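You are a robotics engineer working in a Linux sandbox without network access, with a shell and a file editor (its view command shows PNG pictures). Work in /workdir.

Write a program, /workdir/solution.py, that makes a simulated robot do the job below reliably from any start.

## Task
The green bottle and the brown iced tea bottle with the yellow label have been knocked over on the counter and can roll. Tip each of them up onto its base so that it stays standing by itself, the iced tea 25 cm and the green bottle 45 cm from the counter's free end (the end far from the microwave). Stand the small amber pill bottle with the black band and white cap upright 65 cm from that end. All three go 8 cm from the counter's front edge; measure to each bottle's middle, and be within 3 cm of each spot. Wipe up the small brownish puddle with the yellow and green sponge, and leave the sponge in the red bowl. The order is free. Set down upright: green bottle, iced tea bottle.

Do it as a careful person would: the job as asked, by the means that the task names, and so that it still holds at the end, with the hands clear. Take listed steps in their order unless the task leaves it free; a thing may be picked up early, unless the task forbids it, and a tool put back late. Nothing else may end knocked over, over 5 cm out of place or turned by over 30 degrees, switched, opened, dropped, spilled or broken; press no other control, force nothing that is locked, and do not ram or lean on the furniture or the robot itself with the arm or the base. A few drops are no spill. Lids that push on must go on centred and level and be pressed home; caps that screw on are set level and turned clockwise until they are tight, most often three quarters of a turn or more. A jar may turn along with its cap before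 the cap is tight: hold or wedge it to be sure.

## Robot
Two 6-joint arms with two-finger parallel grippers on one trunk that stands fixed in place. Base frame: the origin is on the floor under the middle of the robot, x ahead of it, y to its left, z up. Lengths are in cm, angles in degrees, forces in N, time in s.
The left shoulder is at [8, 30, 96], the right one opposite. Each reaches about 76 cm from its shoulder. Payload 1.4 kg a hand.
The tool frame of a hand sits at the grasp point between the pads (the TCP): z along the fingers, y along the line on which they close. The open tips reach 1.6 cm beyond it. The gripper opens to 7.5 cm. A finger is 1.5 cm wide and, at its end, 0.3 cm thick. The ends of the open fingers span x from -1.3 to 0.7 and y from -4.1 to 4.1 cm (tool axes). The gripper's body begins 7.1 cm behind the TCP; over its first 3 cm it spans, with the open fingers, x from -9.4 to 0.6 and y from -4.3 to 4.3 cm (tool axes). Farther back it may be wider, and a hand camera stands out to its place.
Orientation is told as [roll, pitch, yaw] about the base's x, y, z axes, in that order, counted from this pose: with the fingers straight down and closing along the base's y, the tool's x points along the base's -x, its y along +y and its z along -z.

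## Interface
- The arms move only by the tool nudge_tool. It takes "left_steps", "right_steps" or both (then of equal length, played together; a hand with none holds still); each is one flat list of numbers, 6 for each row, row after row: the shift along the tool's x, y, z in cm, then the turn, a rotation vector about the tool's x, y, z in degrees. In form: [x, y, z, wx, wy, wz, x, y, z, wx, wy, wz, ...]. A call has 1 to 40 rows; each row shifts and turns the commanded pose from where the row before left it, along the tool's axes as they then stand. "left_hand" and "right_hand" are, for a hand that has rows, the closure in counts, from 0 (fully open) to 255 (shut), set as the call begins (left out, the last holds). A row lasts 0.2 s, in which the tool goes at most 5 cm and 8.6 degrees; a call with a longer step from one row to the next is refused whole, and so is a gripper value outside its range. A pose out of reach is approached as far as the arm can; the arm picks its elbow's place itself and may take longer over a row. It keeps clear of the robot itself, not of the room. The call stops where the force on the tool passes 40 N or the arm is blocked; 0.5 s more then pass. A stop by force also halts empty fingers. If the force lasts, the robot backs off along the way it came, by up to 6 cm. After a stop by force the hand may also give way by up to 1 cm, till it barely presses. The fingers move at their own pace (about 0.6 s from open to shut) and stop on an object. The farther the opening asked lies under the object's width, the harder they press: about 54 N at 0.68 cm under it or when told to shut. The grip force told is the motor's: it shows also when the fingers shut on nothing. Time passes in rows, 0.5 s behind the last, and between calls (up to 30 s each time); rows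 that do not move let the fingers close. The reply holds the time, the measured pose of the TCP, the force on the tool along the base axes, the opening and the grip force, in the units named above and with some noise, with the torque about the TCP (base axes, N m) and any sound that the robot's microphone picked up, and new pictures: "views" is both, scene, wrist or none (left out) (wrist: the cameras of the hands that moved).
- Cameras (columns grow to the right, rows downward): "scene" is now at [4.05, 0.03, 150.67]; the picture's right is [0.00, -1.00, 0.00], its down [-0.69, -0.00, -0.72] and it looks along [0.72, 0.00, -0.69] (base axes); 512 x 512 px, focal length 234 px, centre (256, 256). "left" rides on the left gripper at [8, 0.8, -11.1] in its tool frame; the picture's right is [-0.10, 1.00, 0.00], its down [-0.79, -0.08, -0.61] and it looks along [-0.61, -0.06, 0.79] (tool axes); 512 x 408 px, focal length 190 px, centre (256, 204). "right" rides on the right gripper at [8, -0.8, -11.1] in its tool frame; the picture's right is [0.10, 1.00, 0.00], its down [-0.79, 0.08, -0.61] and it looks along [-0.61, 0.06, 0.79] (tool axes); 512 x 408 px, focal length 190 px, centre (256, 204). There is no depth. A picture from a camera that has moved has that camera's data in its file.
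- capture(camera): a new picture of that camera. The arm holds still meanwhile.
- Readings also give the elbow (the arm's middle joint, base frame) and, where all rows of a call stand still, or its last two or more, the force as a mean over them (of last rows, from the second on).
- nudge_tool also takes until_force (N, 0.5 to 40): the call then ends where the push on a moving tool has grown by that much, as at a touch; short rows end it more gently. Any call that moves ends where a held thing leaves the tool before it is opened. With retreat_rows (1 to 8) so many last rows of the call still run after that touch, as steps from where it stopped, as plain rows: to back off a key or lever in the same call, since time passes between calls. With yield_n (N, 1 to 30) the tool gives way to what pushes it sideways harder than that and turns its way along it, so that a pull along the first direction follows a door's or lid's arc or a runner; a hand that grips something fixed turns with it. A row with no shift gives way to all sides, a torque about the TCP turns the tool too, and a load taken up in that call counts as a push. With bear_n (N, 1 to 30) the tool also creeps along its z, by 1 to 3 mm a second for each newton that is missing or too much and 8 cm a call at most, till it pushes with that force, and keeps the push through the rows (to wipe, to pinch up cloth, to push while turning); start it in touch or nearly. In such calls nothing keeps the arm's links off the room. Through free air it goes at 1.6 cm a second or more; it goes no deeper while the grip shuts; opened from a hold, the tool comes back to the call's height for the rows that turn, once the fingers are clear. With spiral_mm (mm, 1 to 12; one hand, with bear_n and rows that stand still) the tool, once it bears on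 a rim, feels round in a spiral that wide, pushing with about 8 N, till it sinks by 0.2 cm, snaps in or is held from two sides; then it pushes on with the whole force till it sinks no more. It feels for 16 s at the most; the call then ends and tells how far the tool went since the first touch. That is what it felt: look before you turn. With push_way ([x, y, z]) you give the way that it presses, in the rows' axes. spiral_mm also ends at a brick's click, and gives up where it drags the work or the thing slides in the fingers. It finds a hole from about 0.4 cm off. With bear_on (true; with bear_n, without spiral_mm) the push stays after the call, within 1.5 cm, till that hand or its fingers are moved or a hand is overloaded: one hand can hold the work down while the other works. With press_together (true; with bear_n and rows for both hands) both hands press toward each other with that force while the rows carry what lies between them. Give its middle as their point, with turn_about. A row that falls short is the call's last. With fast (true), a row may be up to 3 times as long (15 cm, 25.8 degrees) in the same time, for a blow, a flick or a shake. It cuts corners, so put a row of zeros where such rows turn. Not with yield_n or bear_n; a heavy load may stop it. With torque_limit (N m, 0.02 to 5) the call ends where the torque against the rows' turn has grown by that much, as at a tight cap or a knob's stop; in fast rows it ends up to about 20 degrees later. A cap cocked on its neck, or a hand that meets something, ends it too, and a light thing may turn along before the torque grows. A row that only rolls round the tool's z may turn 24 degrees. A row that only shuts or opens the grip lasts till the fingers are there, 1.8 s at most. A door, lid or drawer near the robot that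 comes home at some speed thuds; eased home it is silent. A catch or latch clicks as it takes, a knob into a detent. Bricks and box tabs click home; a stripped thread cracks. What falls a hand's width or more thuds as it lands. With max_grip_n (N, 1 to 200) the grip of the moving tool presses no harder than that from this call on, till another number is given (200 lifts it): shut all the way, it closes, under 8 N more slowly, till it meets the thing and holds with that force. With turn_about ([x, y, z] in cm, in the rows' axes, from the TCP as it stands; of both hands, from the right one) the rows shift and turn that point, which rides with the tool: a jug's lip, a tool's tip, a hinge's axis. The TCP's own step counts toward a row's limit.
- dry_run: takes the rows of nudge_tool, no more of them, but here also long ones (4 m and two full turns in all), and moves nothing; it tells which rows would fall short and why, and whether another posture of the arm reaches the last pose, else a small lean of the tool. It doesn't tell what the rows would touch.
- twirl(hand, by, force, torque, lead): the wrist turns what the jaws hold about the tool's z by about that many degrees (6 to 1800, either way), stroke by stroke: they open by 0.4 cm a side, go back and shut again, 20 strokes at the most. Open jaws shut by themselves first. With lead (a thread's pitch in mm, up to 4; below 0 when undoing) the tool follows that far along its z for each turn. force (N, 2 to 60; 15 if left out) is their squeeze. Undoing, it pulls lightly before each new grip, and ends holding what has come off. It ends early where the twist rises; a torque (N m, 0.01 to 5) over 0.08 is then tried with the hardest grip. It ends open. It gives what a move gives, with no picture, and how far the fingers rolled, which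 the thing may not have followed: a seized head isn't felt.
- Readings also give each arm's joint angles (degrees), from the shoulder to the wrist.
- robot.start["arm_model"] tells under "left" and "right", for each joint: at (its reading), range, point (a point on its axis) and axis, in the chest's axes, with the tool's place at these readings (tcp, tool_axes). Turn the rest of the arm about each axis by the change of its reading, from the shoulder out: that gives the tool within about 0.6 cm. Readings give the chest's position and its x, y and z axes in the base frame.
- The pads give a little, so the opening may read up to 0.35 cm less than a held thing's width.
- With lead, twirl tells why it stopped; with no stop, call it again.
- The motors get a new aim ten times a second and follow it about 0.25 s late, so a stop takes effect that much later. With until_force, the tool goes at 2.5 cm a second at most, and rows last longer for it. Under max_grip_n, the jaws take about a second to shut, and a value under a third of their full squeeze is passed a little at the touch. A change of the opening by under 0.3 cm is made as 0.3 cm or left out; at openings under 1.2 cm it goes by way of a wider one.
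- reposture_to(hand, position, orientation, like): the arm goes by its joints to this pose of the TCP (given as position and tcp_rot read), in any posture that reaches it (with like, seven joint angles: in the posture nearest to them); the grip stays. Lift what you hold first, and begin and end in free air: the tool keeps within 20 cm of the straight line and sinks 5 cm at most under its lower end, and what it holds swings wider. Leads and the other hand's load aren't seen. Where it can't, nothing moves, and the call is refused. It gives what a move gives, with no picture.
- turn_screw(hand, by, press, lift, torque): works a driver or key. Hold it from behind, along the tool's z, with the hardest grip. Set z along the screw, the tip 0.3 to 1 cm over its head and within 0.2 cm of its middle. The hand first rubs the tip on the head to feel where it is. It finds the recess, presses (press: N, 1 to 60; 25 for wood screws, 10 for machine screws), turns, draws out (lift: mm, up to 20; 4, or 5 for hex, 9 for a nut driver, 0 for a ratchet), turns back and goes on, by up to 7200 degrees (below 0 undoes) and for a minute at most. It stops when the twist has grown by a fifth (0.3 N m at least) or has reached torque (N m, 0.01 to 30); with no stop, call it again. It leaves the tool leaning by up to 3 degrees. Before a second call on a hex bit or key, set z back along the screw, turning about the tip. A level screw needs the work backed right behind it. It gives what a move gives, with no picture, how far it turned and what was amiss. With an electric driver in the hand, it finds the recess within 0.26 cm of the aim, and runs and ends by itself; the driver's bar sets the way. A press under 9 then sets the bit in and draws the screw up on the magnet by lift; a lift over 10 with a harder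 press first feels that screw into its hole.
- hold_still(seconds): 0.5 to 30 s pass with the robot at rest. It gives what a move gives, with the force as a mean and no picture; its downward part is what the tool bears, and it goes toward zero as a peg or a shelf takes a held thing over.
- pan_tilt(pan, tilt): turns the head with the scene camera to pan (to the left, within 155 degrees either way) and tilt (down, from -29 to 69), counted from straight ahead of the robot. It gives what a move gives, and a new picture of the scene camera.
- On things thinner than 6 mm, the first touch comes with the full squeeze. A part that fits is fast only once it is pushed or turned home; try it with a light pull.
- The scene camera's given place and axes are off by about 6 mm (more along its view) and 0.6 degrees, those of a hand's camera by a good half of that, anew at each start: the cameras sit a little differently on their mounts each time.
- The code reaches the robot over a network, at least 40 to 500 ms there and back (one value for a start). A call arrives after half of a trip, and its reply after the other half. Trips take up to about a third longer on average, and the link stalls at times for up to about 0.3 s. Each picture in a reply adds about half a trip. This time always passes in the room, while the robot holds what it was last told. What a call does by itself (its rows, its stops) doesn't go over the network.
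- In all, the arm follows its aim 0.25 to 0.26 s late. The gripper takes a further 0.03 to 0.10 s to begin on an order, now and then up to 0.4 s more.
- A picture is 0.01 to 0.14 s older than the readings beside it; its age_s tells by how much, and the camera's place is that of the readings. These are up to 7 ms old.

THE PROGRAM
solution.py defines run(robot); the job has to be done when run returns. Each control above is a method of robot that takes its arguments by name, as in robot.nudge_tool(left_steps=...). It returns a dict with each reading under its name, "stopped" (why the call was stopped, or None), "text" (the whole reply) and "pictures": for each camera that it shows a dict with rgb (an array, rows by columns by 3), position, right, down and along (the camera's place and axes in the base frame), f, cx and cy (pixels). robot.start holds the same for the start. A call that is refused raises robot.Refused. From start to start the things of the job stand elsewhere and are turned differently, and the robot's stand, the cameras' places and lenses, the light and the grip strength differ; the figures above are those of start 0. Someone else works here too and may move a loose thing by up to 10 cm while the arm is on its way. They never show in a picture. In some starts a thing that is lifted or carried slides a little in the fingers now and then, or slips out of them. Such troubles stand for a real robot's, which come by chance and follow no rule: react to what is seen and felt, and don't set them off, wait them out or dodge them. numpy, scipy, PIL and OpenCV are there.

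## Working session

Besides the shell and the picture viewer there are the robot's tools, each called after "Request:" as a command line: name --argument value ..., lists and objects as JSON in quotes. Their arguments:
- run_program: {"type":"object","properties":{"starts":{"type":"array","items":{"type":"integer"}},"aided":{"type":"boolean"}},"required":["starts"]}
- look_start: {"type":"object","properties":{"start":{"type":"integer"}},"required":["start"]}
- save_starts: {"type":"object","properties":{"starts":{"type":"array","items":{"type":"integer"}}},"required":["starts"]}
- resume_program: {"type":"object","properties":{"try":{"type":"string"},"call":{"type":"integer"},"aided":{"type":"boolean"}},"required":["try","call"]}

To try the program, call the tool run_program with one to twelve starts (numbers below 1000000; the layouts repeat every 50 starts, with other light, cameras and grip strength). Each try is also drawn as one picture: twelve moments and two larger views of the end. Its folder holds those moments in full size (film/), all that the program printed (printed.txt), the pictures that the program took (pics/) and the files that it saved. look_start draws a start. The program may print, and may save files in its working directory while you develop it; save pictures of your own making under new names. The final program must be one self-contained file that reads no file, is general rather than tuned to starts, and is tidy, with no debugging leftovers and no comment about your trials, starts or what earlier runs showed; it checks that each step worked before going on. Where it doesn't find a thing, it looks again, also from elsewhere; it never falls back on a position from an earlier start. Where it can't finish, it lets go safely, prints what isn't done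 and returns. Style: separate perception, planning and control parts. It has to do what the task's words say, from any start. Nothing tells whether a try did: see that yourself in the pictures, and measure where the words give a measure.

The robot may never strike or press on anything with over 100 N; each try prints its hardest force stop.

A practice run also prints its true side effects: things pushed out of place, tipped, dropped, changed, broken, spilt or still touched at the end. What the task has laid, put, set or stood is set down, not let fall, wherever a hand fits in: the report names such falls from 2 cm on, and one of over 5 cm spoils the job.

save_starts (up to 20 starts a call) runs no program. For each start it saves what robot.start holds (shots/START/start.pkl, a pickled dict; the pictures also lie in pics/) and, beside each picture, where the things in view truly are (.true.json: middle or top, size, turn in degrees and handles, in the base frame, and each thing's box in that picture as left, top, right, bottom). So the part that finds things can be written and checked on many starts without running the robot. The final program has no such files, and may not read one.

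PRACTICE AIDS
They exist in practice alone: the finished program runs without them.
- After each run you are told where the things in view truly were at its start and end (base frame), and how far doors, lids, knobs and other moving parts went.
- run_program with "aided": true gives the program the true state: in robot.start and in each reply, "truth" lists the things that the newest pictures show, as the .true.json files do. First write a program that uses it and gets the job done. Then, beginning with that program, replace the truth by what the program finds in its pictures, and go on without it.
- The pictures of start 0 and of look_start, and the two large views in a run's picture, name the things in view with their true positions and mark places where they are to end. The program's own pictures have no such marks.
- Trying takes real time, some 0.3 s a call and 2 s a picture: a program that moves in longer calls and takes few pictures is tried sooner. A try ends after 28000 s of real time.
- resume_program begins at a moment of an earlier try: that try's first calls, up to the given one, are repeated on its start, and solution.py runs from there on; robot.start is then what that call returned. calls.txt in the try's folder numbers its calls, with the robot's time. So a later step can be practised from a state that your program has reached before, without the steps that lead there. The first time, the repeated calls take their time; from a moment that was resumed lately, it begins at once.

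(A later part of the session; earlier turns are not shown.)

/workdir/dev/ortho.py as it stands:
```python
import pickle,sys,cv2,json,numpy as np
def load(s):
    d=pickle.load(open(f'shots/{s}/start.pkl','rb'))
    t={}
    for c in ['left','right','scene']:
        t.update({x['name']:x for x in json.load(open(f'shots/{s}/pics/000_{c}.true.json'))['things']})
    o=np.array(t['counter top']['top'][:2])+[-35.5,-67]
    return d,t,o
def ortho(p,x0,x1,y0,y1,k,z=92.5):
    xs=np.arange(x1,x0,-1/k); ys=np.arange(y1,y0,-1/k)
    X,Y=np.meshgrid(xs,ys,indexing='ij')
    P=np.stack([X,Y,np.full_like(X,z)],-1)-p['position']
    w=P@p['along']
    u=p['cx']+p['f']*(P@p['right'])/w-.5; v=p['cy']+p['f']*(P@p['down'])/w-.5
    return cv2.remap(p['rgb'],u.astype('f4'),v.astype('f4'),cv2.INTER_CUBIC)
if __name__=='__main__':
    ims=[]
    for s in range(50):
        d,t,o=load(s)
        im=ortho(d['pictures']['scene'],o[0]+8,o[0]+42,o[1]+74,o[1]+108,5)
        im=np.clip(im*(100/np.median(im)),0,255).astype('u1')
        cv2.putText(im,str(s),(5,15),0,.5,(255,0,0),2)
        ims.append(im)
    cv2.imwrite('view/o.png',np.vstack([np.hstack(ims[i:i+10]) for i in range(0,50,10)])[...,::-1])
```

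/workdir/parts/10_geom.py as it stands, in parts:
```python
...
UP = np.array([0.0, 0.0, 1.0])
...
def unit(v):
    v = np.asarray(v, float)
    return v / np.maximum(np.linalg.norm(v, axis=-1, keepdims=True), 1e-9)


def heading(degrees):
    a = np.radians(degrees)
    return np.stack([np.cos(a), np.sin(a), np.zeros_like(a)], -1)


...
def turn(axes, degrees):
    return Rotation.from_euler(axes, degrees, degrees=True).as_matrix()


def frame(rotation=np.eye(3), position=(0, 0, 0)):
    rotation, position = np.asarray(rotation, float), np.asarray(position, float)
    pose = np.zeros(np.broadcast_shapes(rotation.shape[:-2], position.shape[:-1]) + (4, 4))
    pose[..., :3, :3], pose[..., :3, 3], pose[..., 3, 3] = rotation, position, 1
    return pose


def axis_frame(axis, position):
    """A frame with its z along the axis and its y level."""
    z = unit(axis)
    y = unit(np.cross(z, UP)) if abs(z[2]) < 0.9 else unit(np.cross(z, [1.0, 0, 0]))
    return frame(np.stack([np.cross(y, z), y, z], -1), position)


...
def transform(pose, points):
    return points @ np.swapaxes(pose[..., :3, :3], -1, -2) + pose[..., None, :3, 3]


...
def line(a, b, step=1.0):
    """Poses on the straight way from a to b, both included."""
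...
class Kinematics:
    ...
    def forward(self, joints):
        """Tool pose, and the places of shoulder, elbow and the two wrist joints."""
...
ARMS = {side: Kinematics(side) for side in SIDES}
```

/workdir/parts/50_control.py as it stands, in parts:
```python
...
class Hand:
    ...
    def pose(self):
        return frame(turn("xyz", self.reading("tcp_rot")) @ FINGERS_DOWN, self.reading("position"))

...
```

View /workdir/view/a.png

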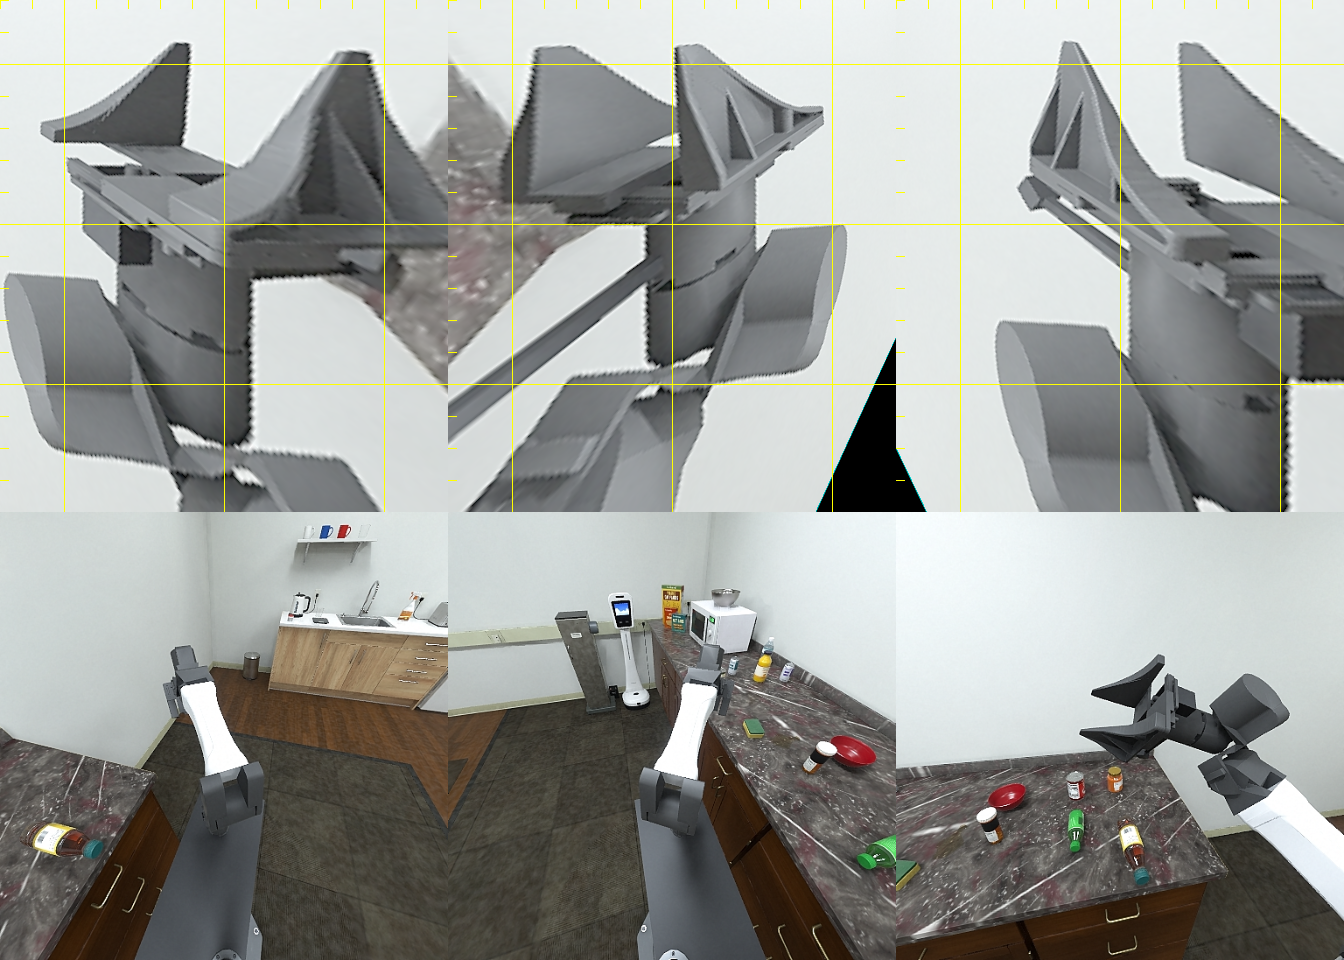

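```bash
cd /workdir; cat > parts/20_world.py <<'E'

# ======================================================================================
# The things and the room
# ======================================================================================

COUNTER_TOP = 92.5
COUNTER_DEPTH = 68.0
FULL_OPENING = 7.5
FROM_FRONT_EDGE = 8.0


def band(low, high, low_radius, high_radius=None):
    """Outline points of a slice of a round thing."""
    ring = heading(np.arange(0.0, 360.0, 18.0))
    return np.vstack([ring * low_radius + UP * low, ring * (high_radius or low_radius) + UP * high])


def slab(low, high):
    """Outline points of a layer of the sponge, whose corners are rounded."""
    outline = [(4.5, 2.4), (4.3, 2.8), (3.9, 3.0)]
    return np.array([(x * sx, y * sy, z) for (x, y), sx, sy, z
                     in product(outline, (-1, 1), (-1, 1), (low, high))])


@dataclass(frozen=True, eq=False)
class Kind:
    """What a thing looks like. Its frame lies in its base, with z toward its top."""

    name: str
    parts: tuple            # (colour, outline points) of convex parts, from base to top
    tubes: tuple            # (low, high, inner radius, outer radius) of what can be bumped
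    marker: int             # the part whose colour gives the thing away
    width: float = 0.0      # where it is gripped
    hold: float = 0.0       # height of the grip over its base
    from_end: float = 0.0   # a bottle's spot, from the counter's free end

    @property
    def height(self):
        return self.tubes[-1][1]


TEA = Kind("iced tea bottle",
           (("brown", band(0, 3.9, 3.0, 3.3)), ("label", band(3.9, 11.7, 3.33)),
            ("brown", band(11.7, 16.9, 3.3, 1.9)), (None, band(16.9, 18.4, 1.8)),
            ("teal", band(18.4, 20.6, 2.05))),
           ((0, 14.5, None, 3.3), (14.5, 20.6, None, 2.3)), 4, 6.6, 9.0, 25.0)
GREEN = Kind("green bottle",
             (("green", np.vstack([band(0, 0.9, 2.1, 2.7), band(0.9, 9, 2.7)])),
              ("green", np.vstack([band(9, 10.6, 2.7, 2.3), band(10.6, 13.1, 2.3, 1.3)])),
              ("green", band(13.1, 15.3, 1.55))),
             ((0, 11, None, 2.7), (11, 15.3, None, 1.8)), 0, 5.4, 6.8, 45.0)
PILLS = Kind("pill bottle",
             (("pills", band(0, 6.2, 2.35)), ("black", band(6.2, 10.5, 2.35)),
              (None, band(10.5, 11.3, 2.4)), ("white", band(11.3, 12.4, 2.7))),
             ((0, 11, None, 2.35), (11, 12.4, None, 2.7)), 3, 4.7, 7.5, 65.0)
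SPONGE = Kind("sponge", (("yellow", slab(0, 2.4)), ("scourer", slab(2.4, 3.1))),
              ((0, 3.1, None, 4.6),), 1, 6.0, 1.9)
BOWL = Kind("red bowl",
            (("red", np.vstack([band(0, 1.8, 3.5, 5.2), band(3.8, 5.9, 6.3, 7.0)])),),
            ((0, 0.7, None, 4.4), (0.7, 1.8, 3.9, 5.2), (1.8, 3.0, 5.0, 5.9),
             (3.0, 4.4, 5.7, 6.5), (4.4, 5.9, 6.3, 7.0)), 0)
BOTTLES = (GREEN, TEA, PILLS)
KINDS = BOTTLES + (SPONGE, BOWL)


@dataclass(eq=False)
class Thing:
    kind: Kind
    pose: np.ndarray

    @property
    def axis(self):
        return self.pose[:3, 2]

    @property
    def middle(self):
        return self.pose[:3, 3] + self.axis * self.kind.height / 2

    @property
    def upright(self):
        return self.axis[2] > 0.9

    def distance(self, points):
        """Distance of points from the surface, negative inside."""
        offset = points - self.pose[:3, 3]
        along = offset @ self.axis
        radius = np.sqrt(np.maximum((offset**2).sum(-1) - along**2, 0))
        nearest = np.inf
        for low, high, inner, outer in self.kind.tubes:
            a = np.maximum(low - along, along - high)
            b = radius - outer if inner is None else np.maximum(inner - radius, radius - outer)
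            gap = np.hypot(np.maximum(a, 0), np.maximum(b, 0)) + np.minimum(np.maximum(a, b), 0)
            nearest = np.minimum(nearest, gap)
        return nearest


def standing(kind, place, yaw=0.0):
    return Thing(kind, frame(turn("z", yaw), [place[0], place[1], COUNTER_TOP]))


def lying(kind, middle, yaw):
    axis = heading(float(yaw))
    centre = np.array([middle[0], middle[1], COUNTER_TOP + kind.width / 2])
    return Thing(kind, axis_frame(axis, centre - axis * kind.height / 2))


@dataclass
class Counter:
    """The counter's frame: x from the front edge to the wall, y from the free end."""

    pose: np.ndarray

    def point(self, depth, from_end):
        return self.pose[:3, :3] @ [depth, from_end, 0.0] + self.pose[:3, 3]

    def local(self, points):
        return (points - self.pose[:3, 3]) @ self.pose[:3, :3]

    def spot(self, kind):
        return self.point(FROM_FRONT_EDGE, kind.from_end)

    def inset(self, points):
        """How far points lie inside the outline of the top."""
        x, y, _ = np.moveaxis(self.local(points), -1, 0)
        return np.minimum(np.minimum(x, y), COUNTER_DEPTH - x)

    def distance(self, points):
        x, y, z = np.moveaxis(self.local(points), -1, 0)
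        handles = np.where(z < -6, 2.0, 0.0)
        gaps = np.stack([-x - handles, -y, z])
        block = np.linalg.norm(np.maximum(gaps, 0), axis=0) + np.minimum(gaps.max(0), 0)
        return np.minimum(block, COUNTER_DEPTH - x)


def hand_spheres(side, opening):
    """Spheres (x, y, z, radius) in the tool frame: each finger, rack, motor, camera."""
    blade = np.array([(0.4, 1.3, 0.3), (-1.0, 1.3, 0.3), (0.2, -0.4, 0.5), (-1.9, -0.4, 0.5),
                      (0.0, -2.2, 0.7), (-3.3, -2.4, 0.7), (-0.3, -4.0, 1.0), (-2.6, -4.2, 1.0),
                      (-4.8, -4.4, 0.9), (-0.5, -5.8, 1.2), (-4.0, -6.0, 1.2), (-7.8, -6.3, 1.2)])
    fingers = [np.stack([blade[:, 0], sign * (opening / 2 + blade[:, 2]), blade[:, 1], blade[:, 2]], 1)
               for sign in (-1, 1)]
    rack = np.array([(x, y, -8.2, 1.7) for x in (-1.1, -4.4, -7.7) for y in (-3.3, 0, 3.3)])
    motor = np.array([(-4.4, 0, -11.5, 3.2), (-4.4, 0, -14.0, 3.2)])
    y = 0.8 * ARMS[side].sign
    camera = np.array([(0.5, 0, -12, 1.0), (2.8, y / 2, -11.8, 1.0), (5.2, y, -11.5, 1.0),
                       (8.0, y, -11.1, 2.0)])
    return fingers + [rack, motor, camera]


def link_spheres(side, joints):
    """Spheres (x, y, z, radius) in the base frame: upper arm, forearm, wrist."""
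    shoulder, elbow, wrist, hand = np.moveaxis(ARMS[side].forward(joints)[1], -2, 0)
    sideways = np.cross(UP, unit((shoulder - ARMS[side].base) * [1, 1, 0]))
    yaw_motor = hand + 5.5 * np.cross(unit(hand - wrist), sideways)

    def chain(points, radius):
        points = np.stack(points, -2)
        return np.concatenate([points, np.full_like(points[..., :1], radius)], -1)

    return [chain([shoulder + t * (elbow - shoulder) for t in (0.1, 0.4, 0.7, 1.0)], 5.5),
            chain([elbow + t * (wrist - elbow) for t in (0.25, 0.5, 0.75, 1.0)], 4.8),
            chain([hand, yaw_motor], 4.0)]


def placed(pose, spheres):
    centres = transform(pose, spheres[:, :3])
    return np.concatenate([centres, np.broadcast_to(spheres[:, 3:], centres[..., :1].shape)], -1)

E
cat > dev/common.py <<'E'
import pickle,json,sys,glob,os,time
for f in sorted(glob.glob('/workdir/parts/*.py')):
    exec(compile(open(f).read(),f,'exec'))
np.set_printoptions(precision=2,suppress=True,linewidth=200)
def load(s):
    d=pickle.load(open(f'/workdir/shots/{s}/start.pkl','rb')); t={}
    for c in ['left','right','scene']:
        t.update({x['name']:x for x in json.load(open(f'/workdir/shots/{s}/pics/000_{c}.true.json'))['things']})
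    o=np.array(t['counter top']['top'][:2])+[-35.5,-67]
    cs=np.array(t['sponge']['corners']); e=max([cs[1]-cs[0],cs[2]-cs[1]],key=lambda v:np.hypot(*v[:2]))
    T={TEA:lying(TEA,np.array(t['iced tea bottle']['centre'][:2])+[-.15,0],183),GREEN:lying(GREEN,np.array(t['green bottle']['centre'][:2])+[-.2,0],181.5),
       PILLS:standing(PILLS,t['pill bottle']['centre']),BOWL:standing(BOWL,t['red bowl']['centre']),SPONGE:standing(SPONGE,t['sponge']['centre'],np.degrees(np.arctan2(e[1],e[0])))}
    return d,T,Counter(frame(position=[*o,COUNTER_TOP]))
ALL=sorted(int(s) for s in os.listdir('/workdir/shots'))
E
cat > dev/stats.py <<'E'
from common import *
import collections
S=collections.defaultdict(list)
for s in ALL:
    d,T,C=load(s); p=d['pictures']['scene']; R=np.stack([p['right'],p['down'],p['along']],1)
    def proj(P): c=(P-p['position'])@R; return c[:,:2]/c[:,2:]*p['f']+[p['cx']-.5,p['cy']-.5]
    g=np.array([(x,y,92.5) for x in np.arange(42,85,1) for y in np.arange(-20,25,1)]); u=proj(g).round().astype(int)
    med=np.median(p['rgb'][u[:,1],u[:,0]],0); n=(p['rgb']/med).astype('f4'); hsv=cv2.cvtColor(n,cv2.COLOR_RGB2HSV)
    hsv[...,0]=(hsv[...,0]+60)%360-60
    S['counter'].append(np.percentile(hsv[u[:,1],u[:,0]],[10,50,90],axis=0))
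    for k,t in T.items():
        lab=np.zeros((512,512),'u1'); sc=(p['position']-t.pose[:3,3])@t.axis
        for i in sorted(range(len(k.parts)),key=lambda i:-abs(k.parts[i][1][:,2].mean()-sc)):
            cv2.fillConvexPoly(lab,cv2.convexHull(proj(transform(t.pose,k.parts[i][1])).round().astype('i4')),i+1)
        for i,(c,_) in enumerate(k.parts):
            m=cv2.erode((lab==i+1).astype('u1'),np.ones((3,3),'u1'))>0
            if k is SPONGE: m&=hsv[...,1]>.22
            if m.sum()>8: S[k.name,i,c].append(np.percentile(hsv[m],[25,50,75],axis=0))
for k,v in S.items():
    v=np.array(v); print(k,len(v))
    for j,nm in enumerate('hsv'): print('    ',nm,'q25',np.percentile(v[:,0,j],[2,50]),'med',np.percentile(v[:,1,j],[2,50,98]),'q75',np.percentile(v[:,2,j],[50,98]))
E
python3 dev/stats.py
```

```text
counter 55
     h q25 [-28.04 -15.99] med [146.27 184.62 203.72] q75 [225.92 254.94]
     s q25 [0.01 0.02] med [0.04 0.06 0.09] q75 [0.42 0.64]
     v q25 [0.77 0.8 ] med [1.03 1.05 1.1 ] q75 [1.82 2.07]
('iced tea bottle', 0, 'brown') 55
     h q25 [-0.94 13.85] med [ 11.63  26.13 149.49] q75 [100.65 205.18]
     s q25 [0.02 0.04] med [0.04 0.08 0.21] q75 [0.15 0.35]
     v q25 [0.86 0.95] med [0.95 1.04 1.11] q75 [1.16 1.26]
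('iced tea bottle', 1, 'label') 55
     h q25 [54.37 65.67] med [154.6  198.03 207.31] q75 [207.15 216.63]
     s q25 [0.09 0.15] med [0.1  0.18 0.24] q75 [0.23 0.3 ]
     v q25 [1.58 2.14] med [2.65 3.11 3.43] q75 [3.66 4.05]
('iced tea bottle', 2, 'brown') 55
     h q25 [3.16 8.46] med [10.04 12.38 16.65] q75 [20.6  60.53]
     s q25 [0.13 0.23] med [0.25 0.39 0.5 ] q75 [0.58 0.68]
     v q25 [0.72 0.84] med [0.91 1.13 1.34] q75 [1.37 1.84]
('iced tea bottle', 3, None) 54
     h q25 [-6.28 11.43] med [  9.52  16.7  193.07] q75 [152.15 215.08]
     s q25 [0.05 0.13] med [0.1  0.21 0.41] q75 [0.32 0.61]
     v q25 [0.43 0.68] med [0.64 0.82 1.24] q75 [1.11 1.92]
('iced tea bottle', 4, 'teal') 55
     h q25 [182.91 186.07] med [186.24 187.85 189.78] q75 [189.38 193.29]
     s q25 [0.07 0.42] med [0.34 0.54 0.59] q75 [0.62 0.68]
     v q25 [0.79 0.95] med [0.9  1.21 1.32] q75 [1.44 1.56]
('green bottle', 0, 'green') 55
     h q25 [129.02 130.88] med [130.88 132.11 133.62] q75 [133.54 136.94]
     s q25 [0.25 0.5 ] med [0.53 0.58 0.61] q75 [0.65 0.67]
     v q25 [1.15 1.87] med [1.97 2.17 2.36] q75 [2.41 2.62]
('green bottle', 1, 'green') 55
     h q25 [117.27 127.37] med [127.97 132.9  137.44] q75 [147.38 182.98]
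     s q25 [0.14 0.28] med [0.25 0.39 0.48] q75 [0.44 0.59]
     v q25 [0.82 0.96] med [1.   1.17 1.68] q75 [1.74 2.58]
('green bottle', 2, 'green') 55
     h q25 [120.21 132.22] med [133.08 134.15 135.6 ] q75 [135.72 138.45]
     s q25 [0.12 0.53] med [0.46 0.66 0.69] q75 [0.72 0.77]
     v q25 [0.64 1.31] med [0.97 1.55 1.88] q75 [2.01 2.15]
('pill bottle', 0, 'pills') 55
     h q25 [23.9  28.16] med [ 29.88 194.34 204.49] q75 [201.33 209.6 ]
     s q25 [0.04 0.12] med [0.1  0.15 0.2 ] q75 [0.4  0.67]
     v q25 [0.82 1.05] med [1.01 1.87 2.46] q75 [2.35 2.78]
('pill bottle', 1, 'black') 55
     h q25 [15.05 24.87] med [ 25.11 105.65 204.99] q75 [199.88 226.64]
     s q25 [0.05 0.08] med [0.08 0.12 0.19] q75 [0.22 0.51]
     v q25 [0.17 0.23] med [0.2  0.27 0.98] q75 [0.31 1.53]
('pill bottle', 3, 'white') 55
     h q25 [ 25.54 202.99] med [199.6  204.93 215.79] q75 [206.83 217.78]
     s q25 [0.07 0.16] med [0.09 0.17 0.25] q75 [0.17 0.26]
     v q25 [1.13 3.15] med [2.48 3.58 3.96] q75 [3.61 4.01]
('red bowl', 0, 'red') 55
     h q25 [-7.65 -6.26] med [-6.19 -5.43 -4.45] q75 [-4.65 -3.12]
     s q25 [0.29 0.62] med [0.69 0.76 0.79] q75 [0.82 0.84]
     v q25 [0.85 1.46] med [1.52 1.63 1.69] q75 [1.72 1.83]
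('sponge', 0, 'yellow') 52
     h q25 [47.12 58.48] med [ 51.65  60.94 202.11] q75 [ 66.77 210.12]
     s q25 [0.24 0.33] med [0.26 0.4  0.49] q75 [0.49 0.62]
     v q25 [0.36 1.12] med [0.5  1.4  2.06] q75 [1.69 2.52]
('sponge', 1, 'scourer') 55
     h q25 [ 58.32 147.44] med [137.16 149.98 206.35] q75 [153.31 211.95]
     s q25 [0.23 0.35] med [0.23 0.4  0.48] q75 [0.43 0.5 ]
     v q25 [0.28 0.9 ] med [0.45 1.29 1.68] q75 [1.47 1.71]
```

```bash
cd /workdir; sed -i "s|n=(p\['rgb'\]/med).astype('f4')|n=(p['rgb']/med*[1.1,0.98,0.91]).astype('f4')|" dev/stats.py; python3 dev/stats.py | grep -A3 -E "label|teal|green bottle', [012]|black|white|red|yellow|scourer|counter|2, 'brown" | grep -v "^--" | sed 's/  */ /g' | paste - - - - | cut -c1-260
```

```text
counter 55	 h q25 [-2.75 4.31] med [16.83 22.13 30.37] q75 [ 38.2 115.16]	 s q25 [0.06 0.1 ] med [0.12 0.15 0.17] q75 [0.46 0.65]	 v q25 [0.82 0.86] med [1.1 1.11 1.13] q75 [1.91 2.1 ]
('iced tea bottle', 1, 'label') 55	 h q25 [-4.74 41.32] med [ 19.05 48.63 183.32] q75 [195.84 254.4 ]	 s q25 [0.01 0.04] med [0.04 0.07 0.14] q75 [0.33 0.41]	 v q25 [1.61 2.24] med [2.61 3.04 3.38] q75 [3.37 3.74]
('iced tea bottle', 2, 'brown') 55	 h q25 [ 8.4 10.28] med [10.91 12.61 15.96] q75 [16.31 40.76]	 s q25 [0.23 0.33] med [0.38 0.49 0.59] q75 [0.65 0.74]	 v q25 [0.79 0.93] med [1.01 1.24 1.47] q75 [1.51 2.02]
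('iced tea bottle', 4, 'teal') 55	 h q25 [ 27.37 175.47] med [170.17 179.38 181.99] q75 [180.9 183.58]	 s q25 [0.14 0.31] med [0.22 0.45 0.5 ] q75 [0.55 0.62]	 v q25 [0.76 0.88] med [0.86 1.13 1.24] q75 [1.31 1.42]
('green bottle', 0, 'green') 55	 h q25 [ 98.23 120.17] med [120.82 123.25 125.36] q75 [125.27 126.62]	 s q25 [0.27 0.45] med [0.48 0.53 0.57] q75 [0.61 0.63]	 v q25 [1.13 1.83] med [1.93 2.13 2.31] q75 [2.36 2.57]
('green bottle', 1, 'green') 55	 h q25 [ 69.57 109.38] med [107.89 113.82 119.52] q75 [120.13 144.81]	 s q25 [0.09 0.21] med [0.27 0.35 0.46] q75 [0.42 0.59]	 v q25 [0.8 0.94] med [0.98 1.15 1.63] q75 [1.7 2.53]
('green bottle', 2, 'green') 55	 h q25 [ 53.3 124.41] med [118.16 127.71 129.77] q75 [128.91 130.44]	 s q25 [0.17 0.5 ] med [0.4 0.61 0.66] q75 [0.68 0.74]	 v q25 [0.68 1.29] med [0.97 1.51 1.84] q75 [1.97 2.1 ]
('pill bottle', 1, 'black') 55	 h q25 [-6.57 16.14] med [13.99 24.52 61.47] q75 [ 36.48 154.59]	 s q25 [0.04 0.11] med [0.07 0.18 0.29] q75 [0.34 0.6 ]	 v q25 [0.19 0.23] med [0.2 0.27 1.07] q75 [0.34 1.54]
('pill bottle', 3, 'white') 55	 h q25 [-32.66 23.05] med [ 4.32 35.31 263.74] q75 [ 79.02 274.76]	 s q25 [0.01 0.04] med [0.01 0.04 0.11] q75 [0.07 0.24]	 v q25 [1.16 2.96] med [2.45 3.34 3.61] q75 [3.39 3.7 ]
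('red bowl', 0, 'red') 55	 h q25 [-4.41 -3.69] med [-3.58 -3.04 -2.21] q75 [-2.2 0.02]	 s q25 [0.37 0.66] med [0.72 0.79 0.81] q75 [0.84 0.86]	 v q25 [0.94 1.61] med [1.68 1.79 1.86] q75 [1.89 2.01]
('sponge', 0, 'yellow') 53	 h q25 [15.55 45.85] med [ 21.12 47.17 111.36] q75 [ 48.76 129.61]	 s q25 [0.24 0.39] med [0.27 0.47 0.58] q75 [0.57 0.66]	 v q25 [0.42 1.11] med [0.57 1.49 2.22] q75 [1.83 2.58]
('sponge', 1, 'scourer') 52	 h q25 [ 43.47 130.59] med [ 47.63 132.7 137.96] q75 [134.15 140.84]	 s q25 [0.26 0.31] med [0.28 0.35 0.42] q75 [0.38 0.56]	 v q25 [0.34 1.18] med [0.59 1.38 1.64] q75 [1.47 1.74]
```

```bash
cd /workdir; cat > dev/edge.py <<'E'
from ortho import *
ims=[]
for s in [0,13,14,32,5,47]:
    d,t,o=load(s); k=7
    im=ortho(d['pictures']['scene'],o[0]-10,o[0]+45,o[1]-12,o[1]+60,k)
    im=np.clip(im*(100/np.median(im[20:300,20:400])),0,255).astype('u1')
    for y in range(0,im.shape[1],40): cv2.line(im,(y,45*k),(y+5,45*k),(0,255,0))
    for y in range(0,im.shape[0],40): cv2.line(im,(60*k,y),(60*k,y+5),(0,255,0))
    ims.append(im)
cv2.imwrite('view/a.png',np.vstack([np.hstack(ims[i:i+3]) for i in (0,3)])[...,::-1])
E
python3 dev/edge.py
```

```text
(no output)
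```

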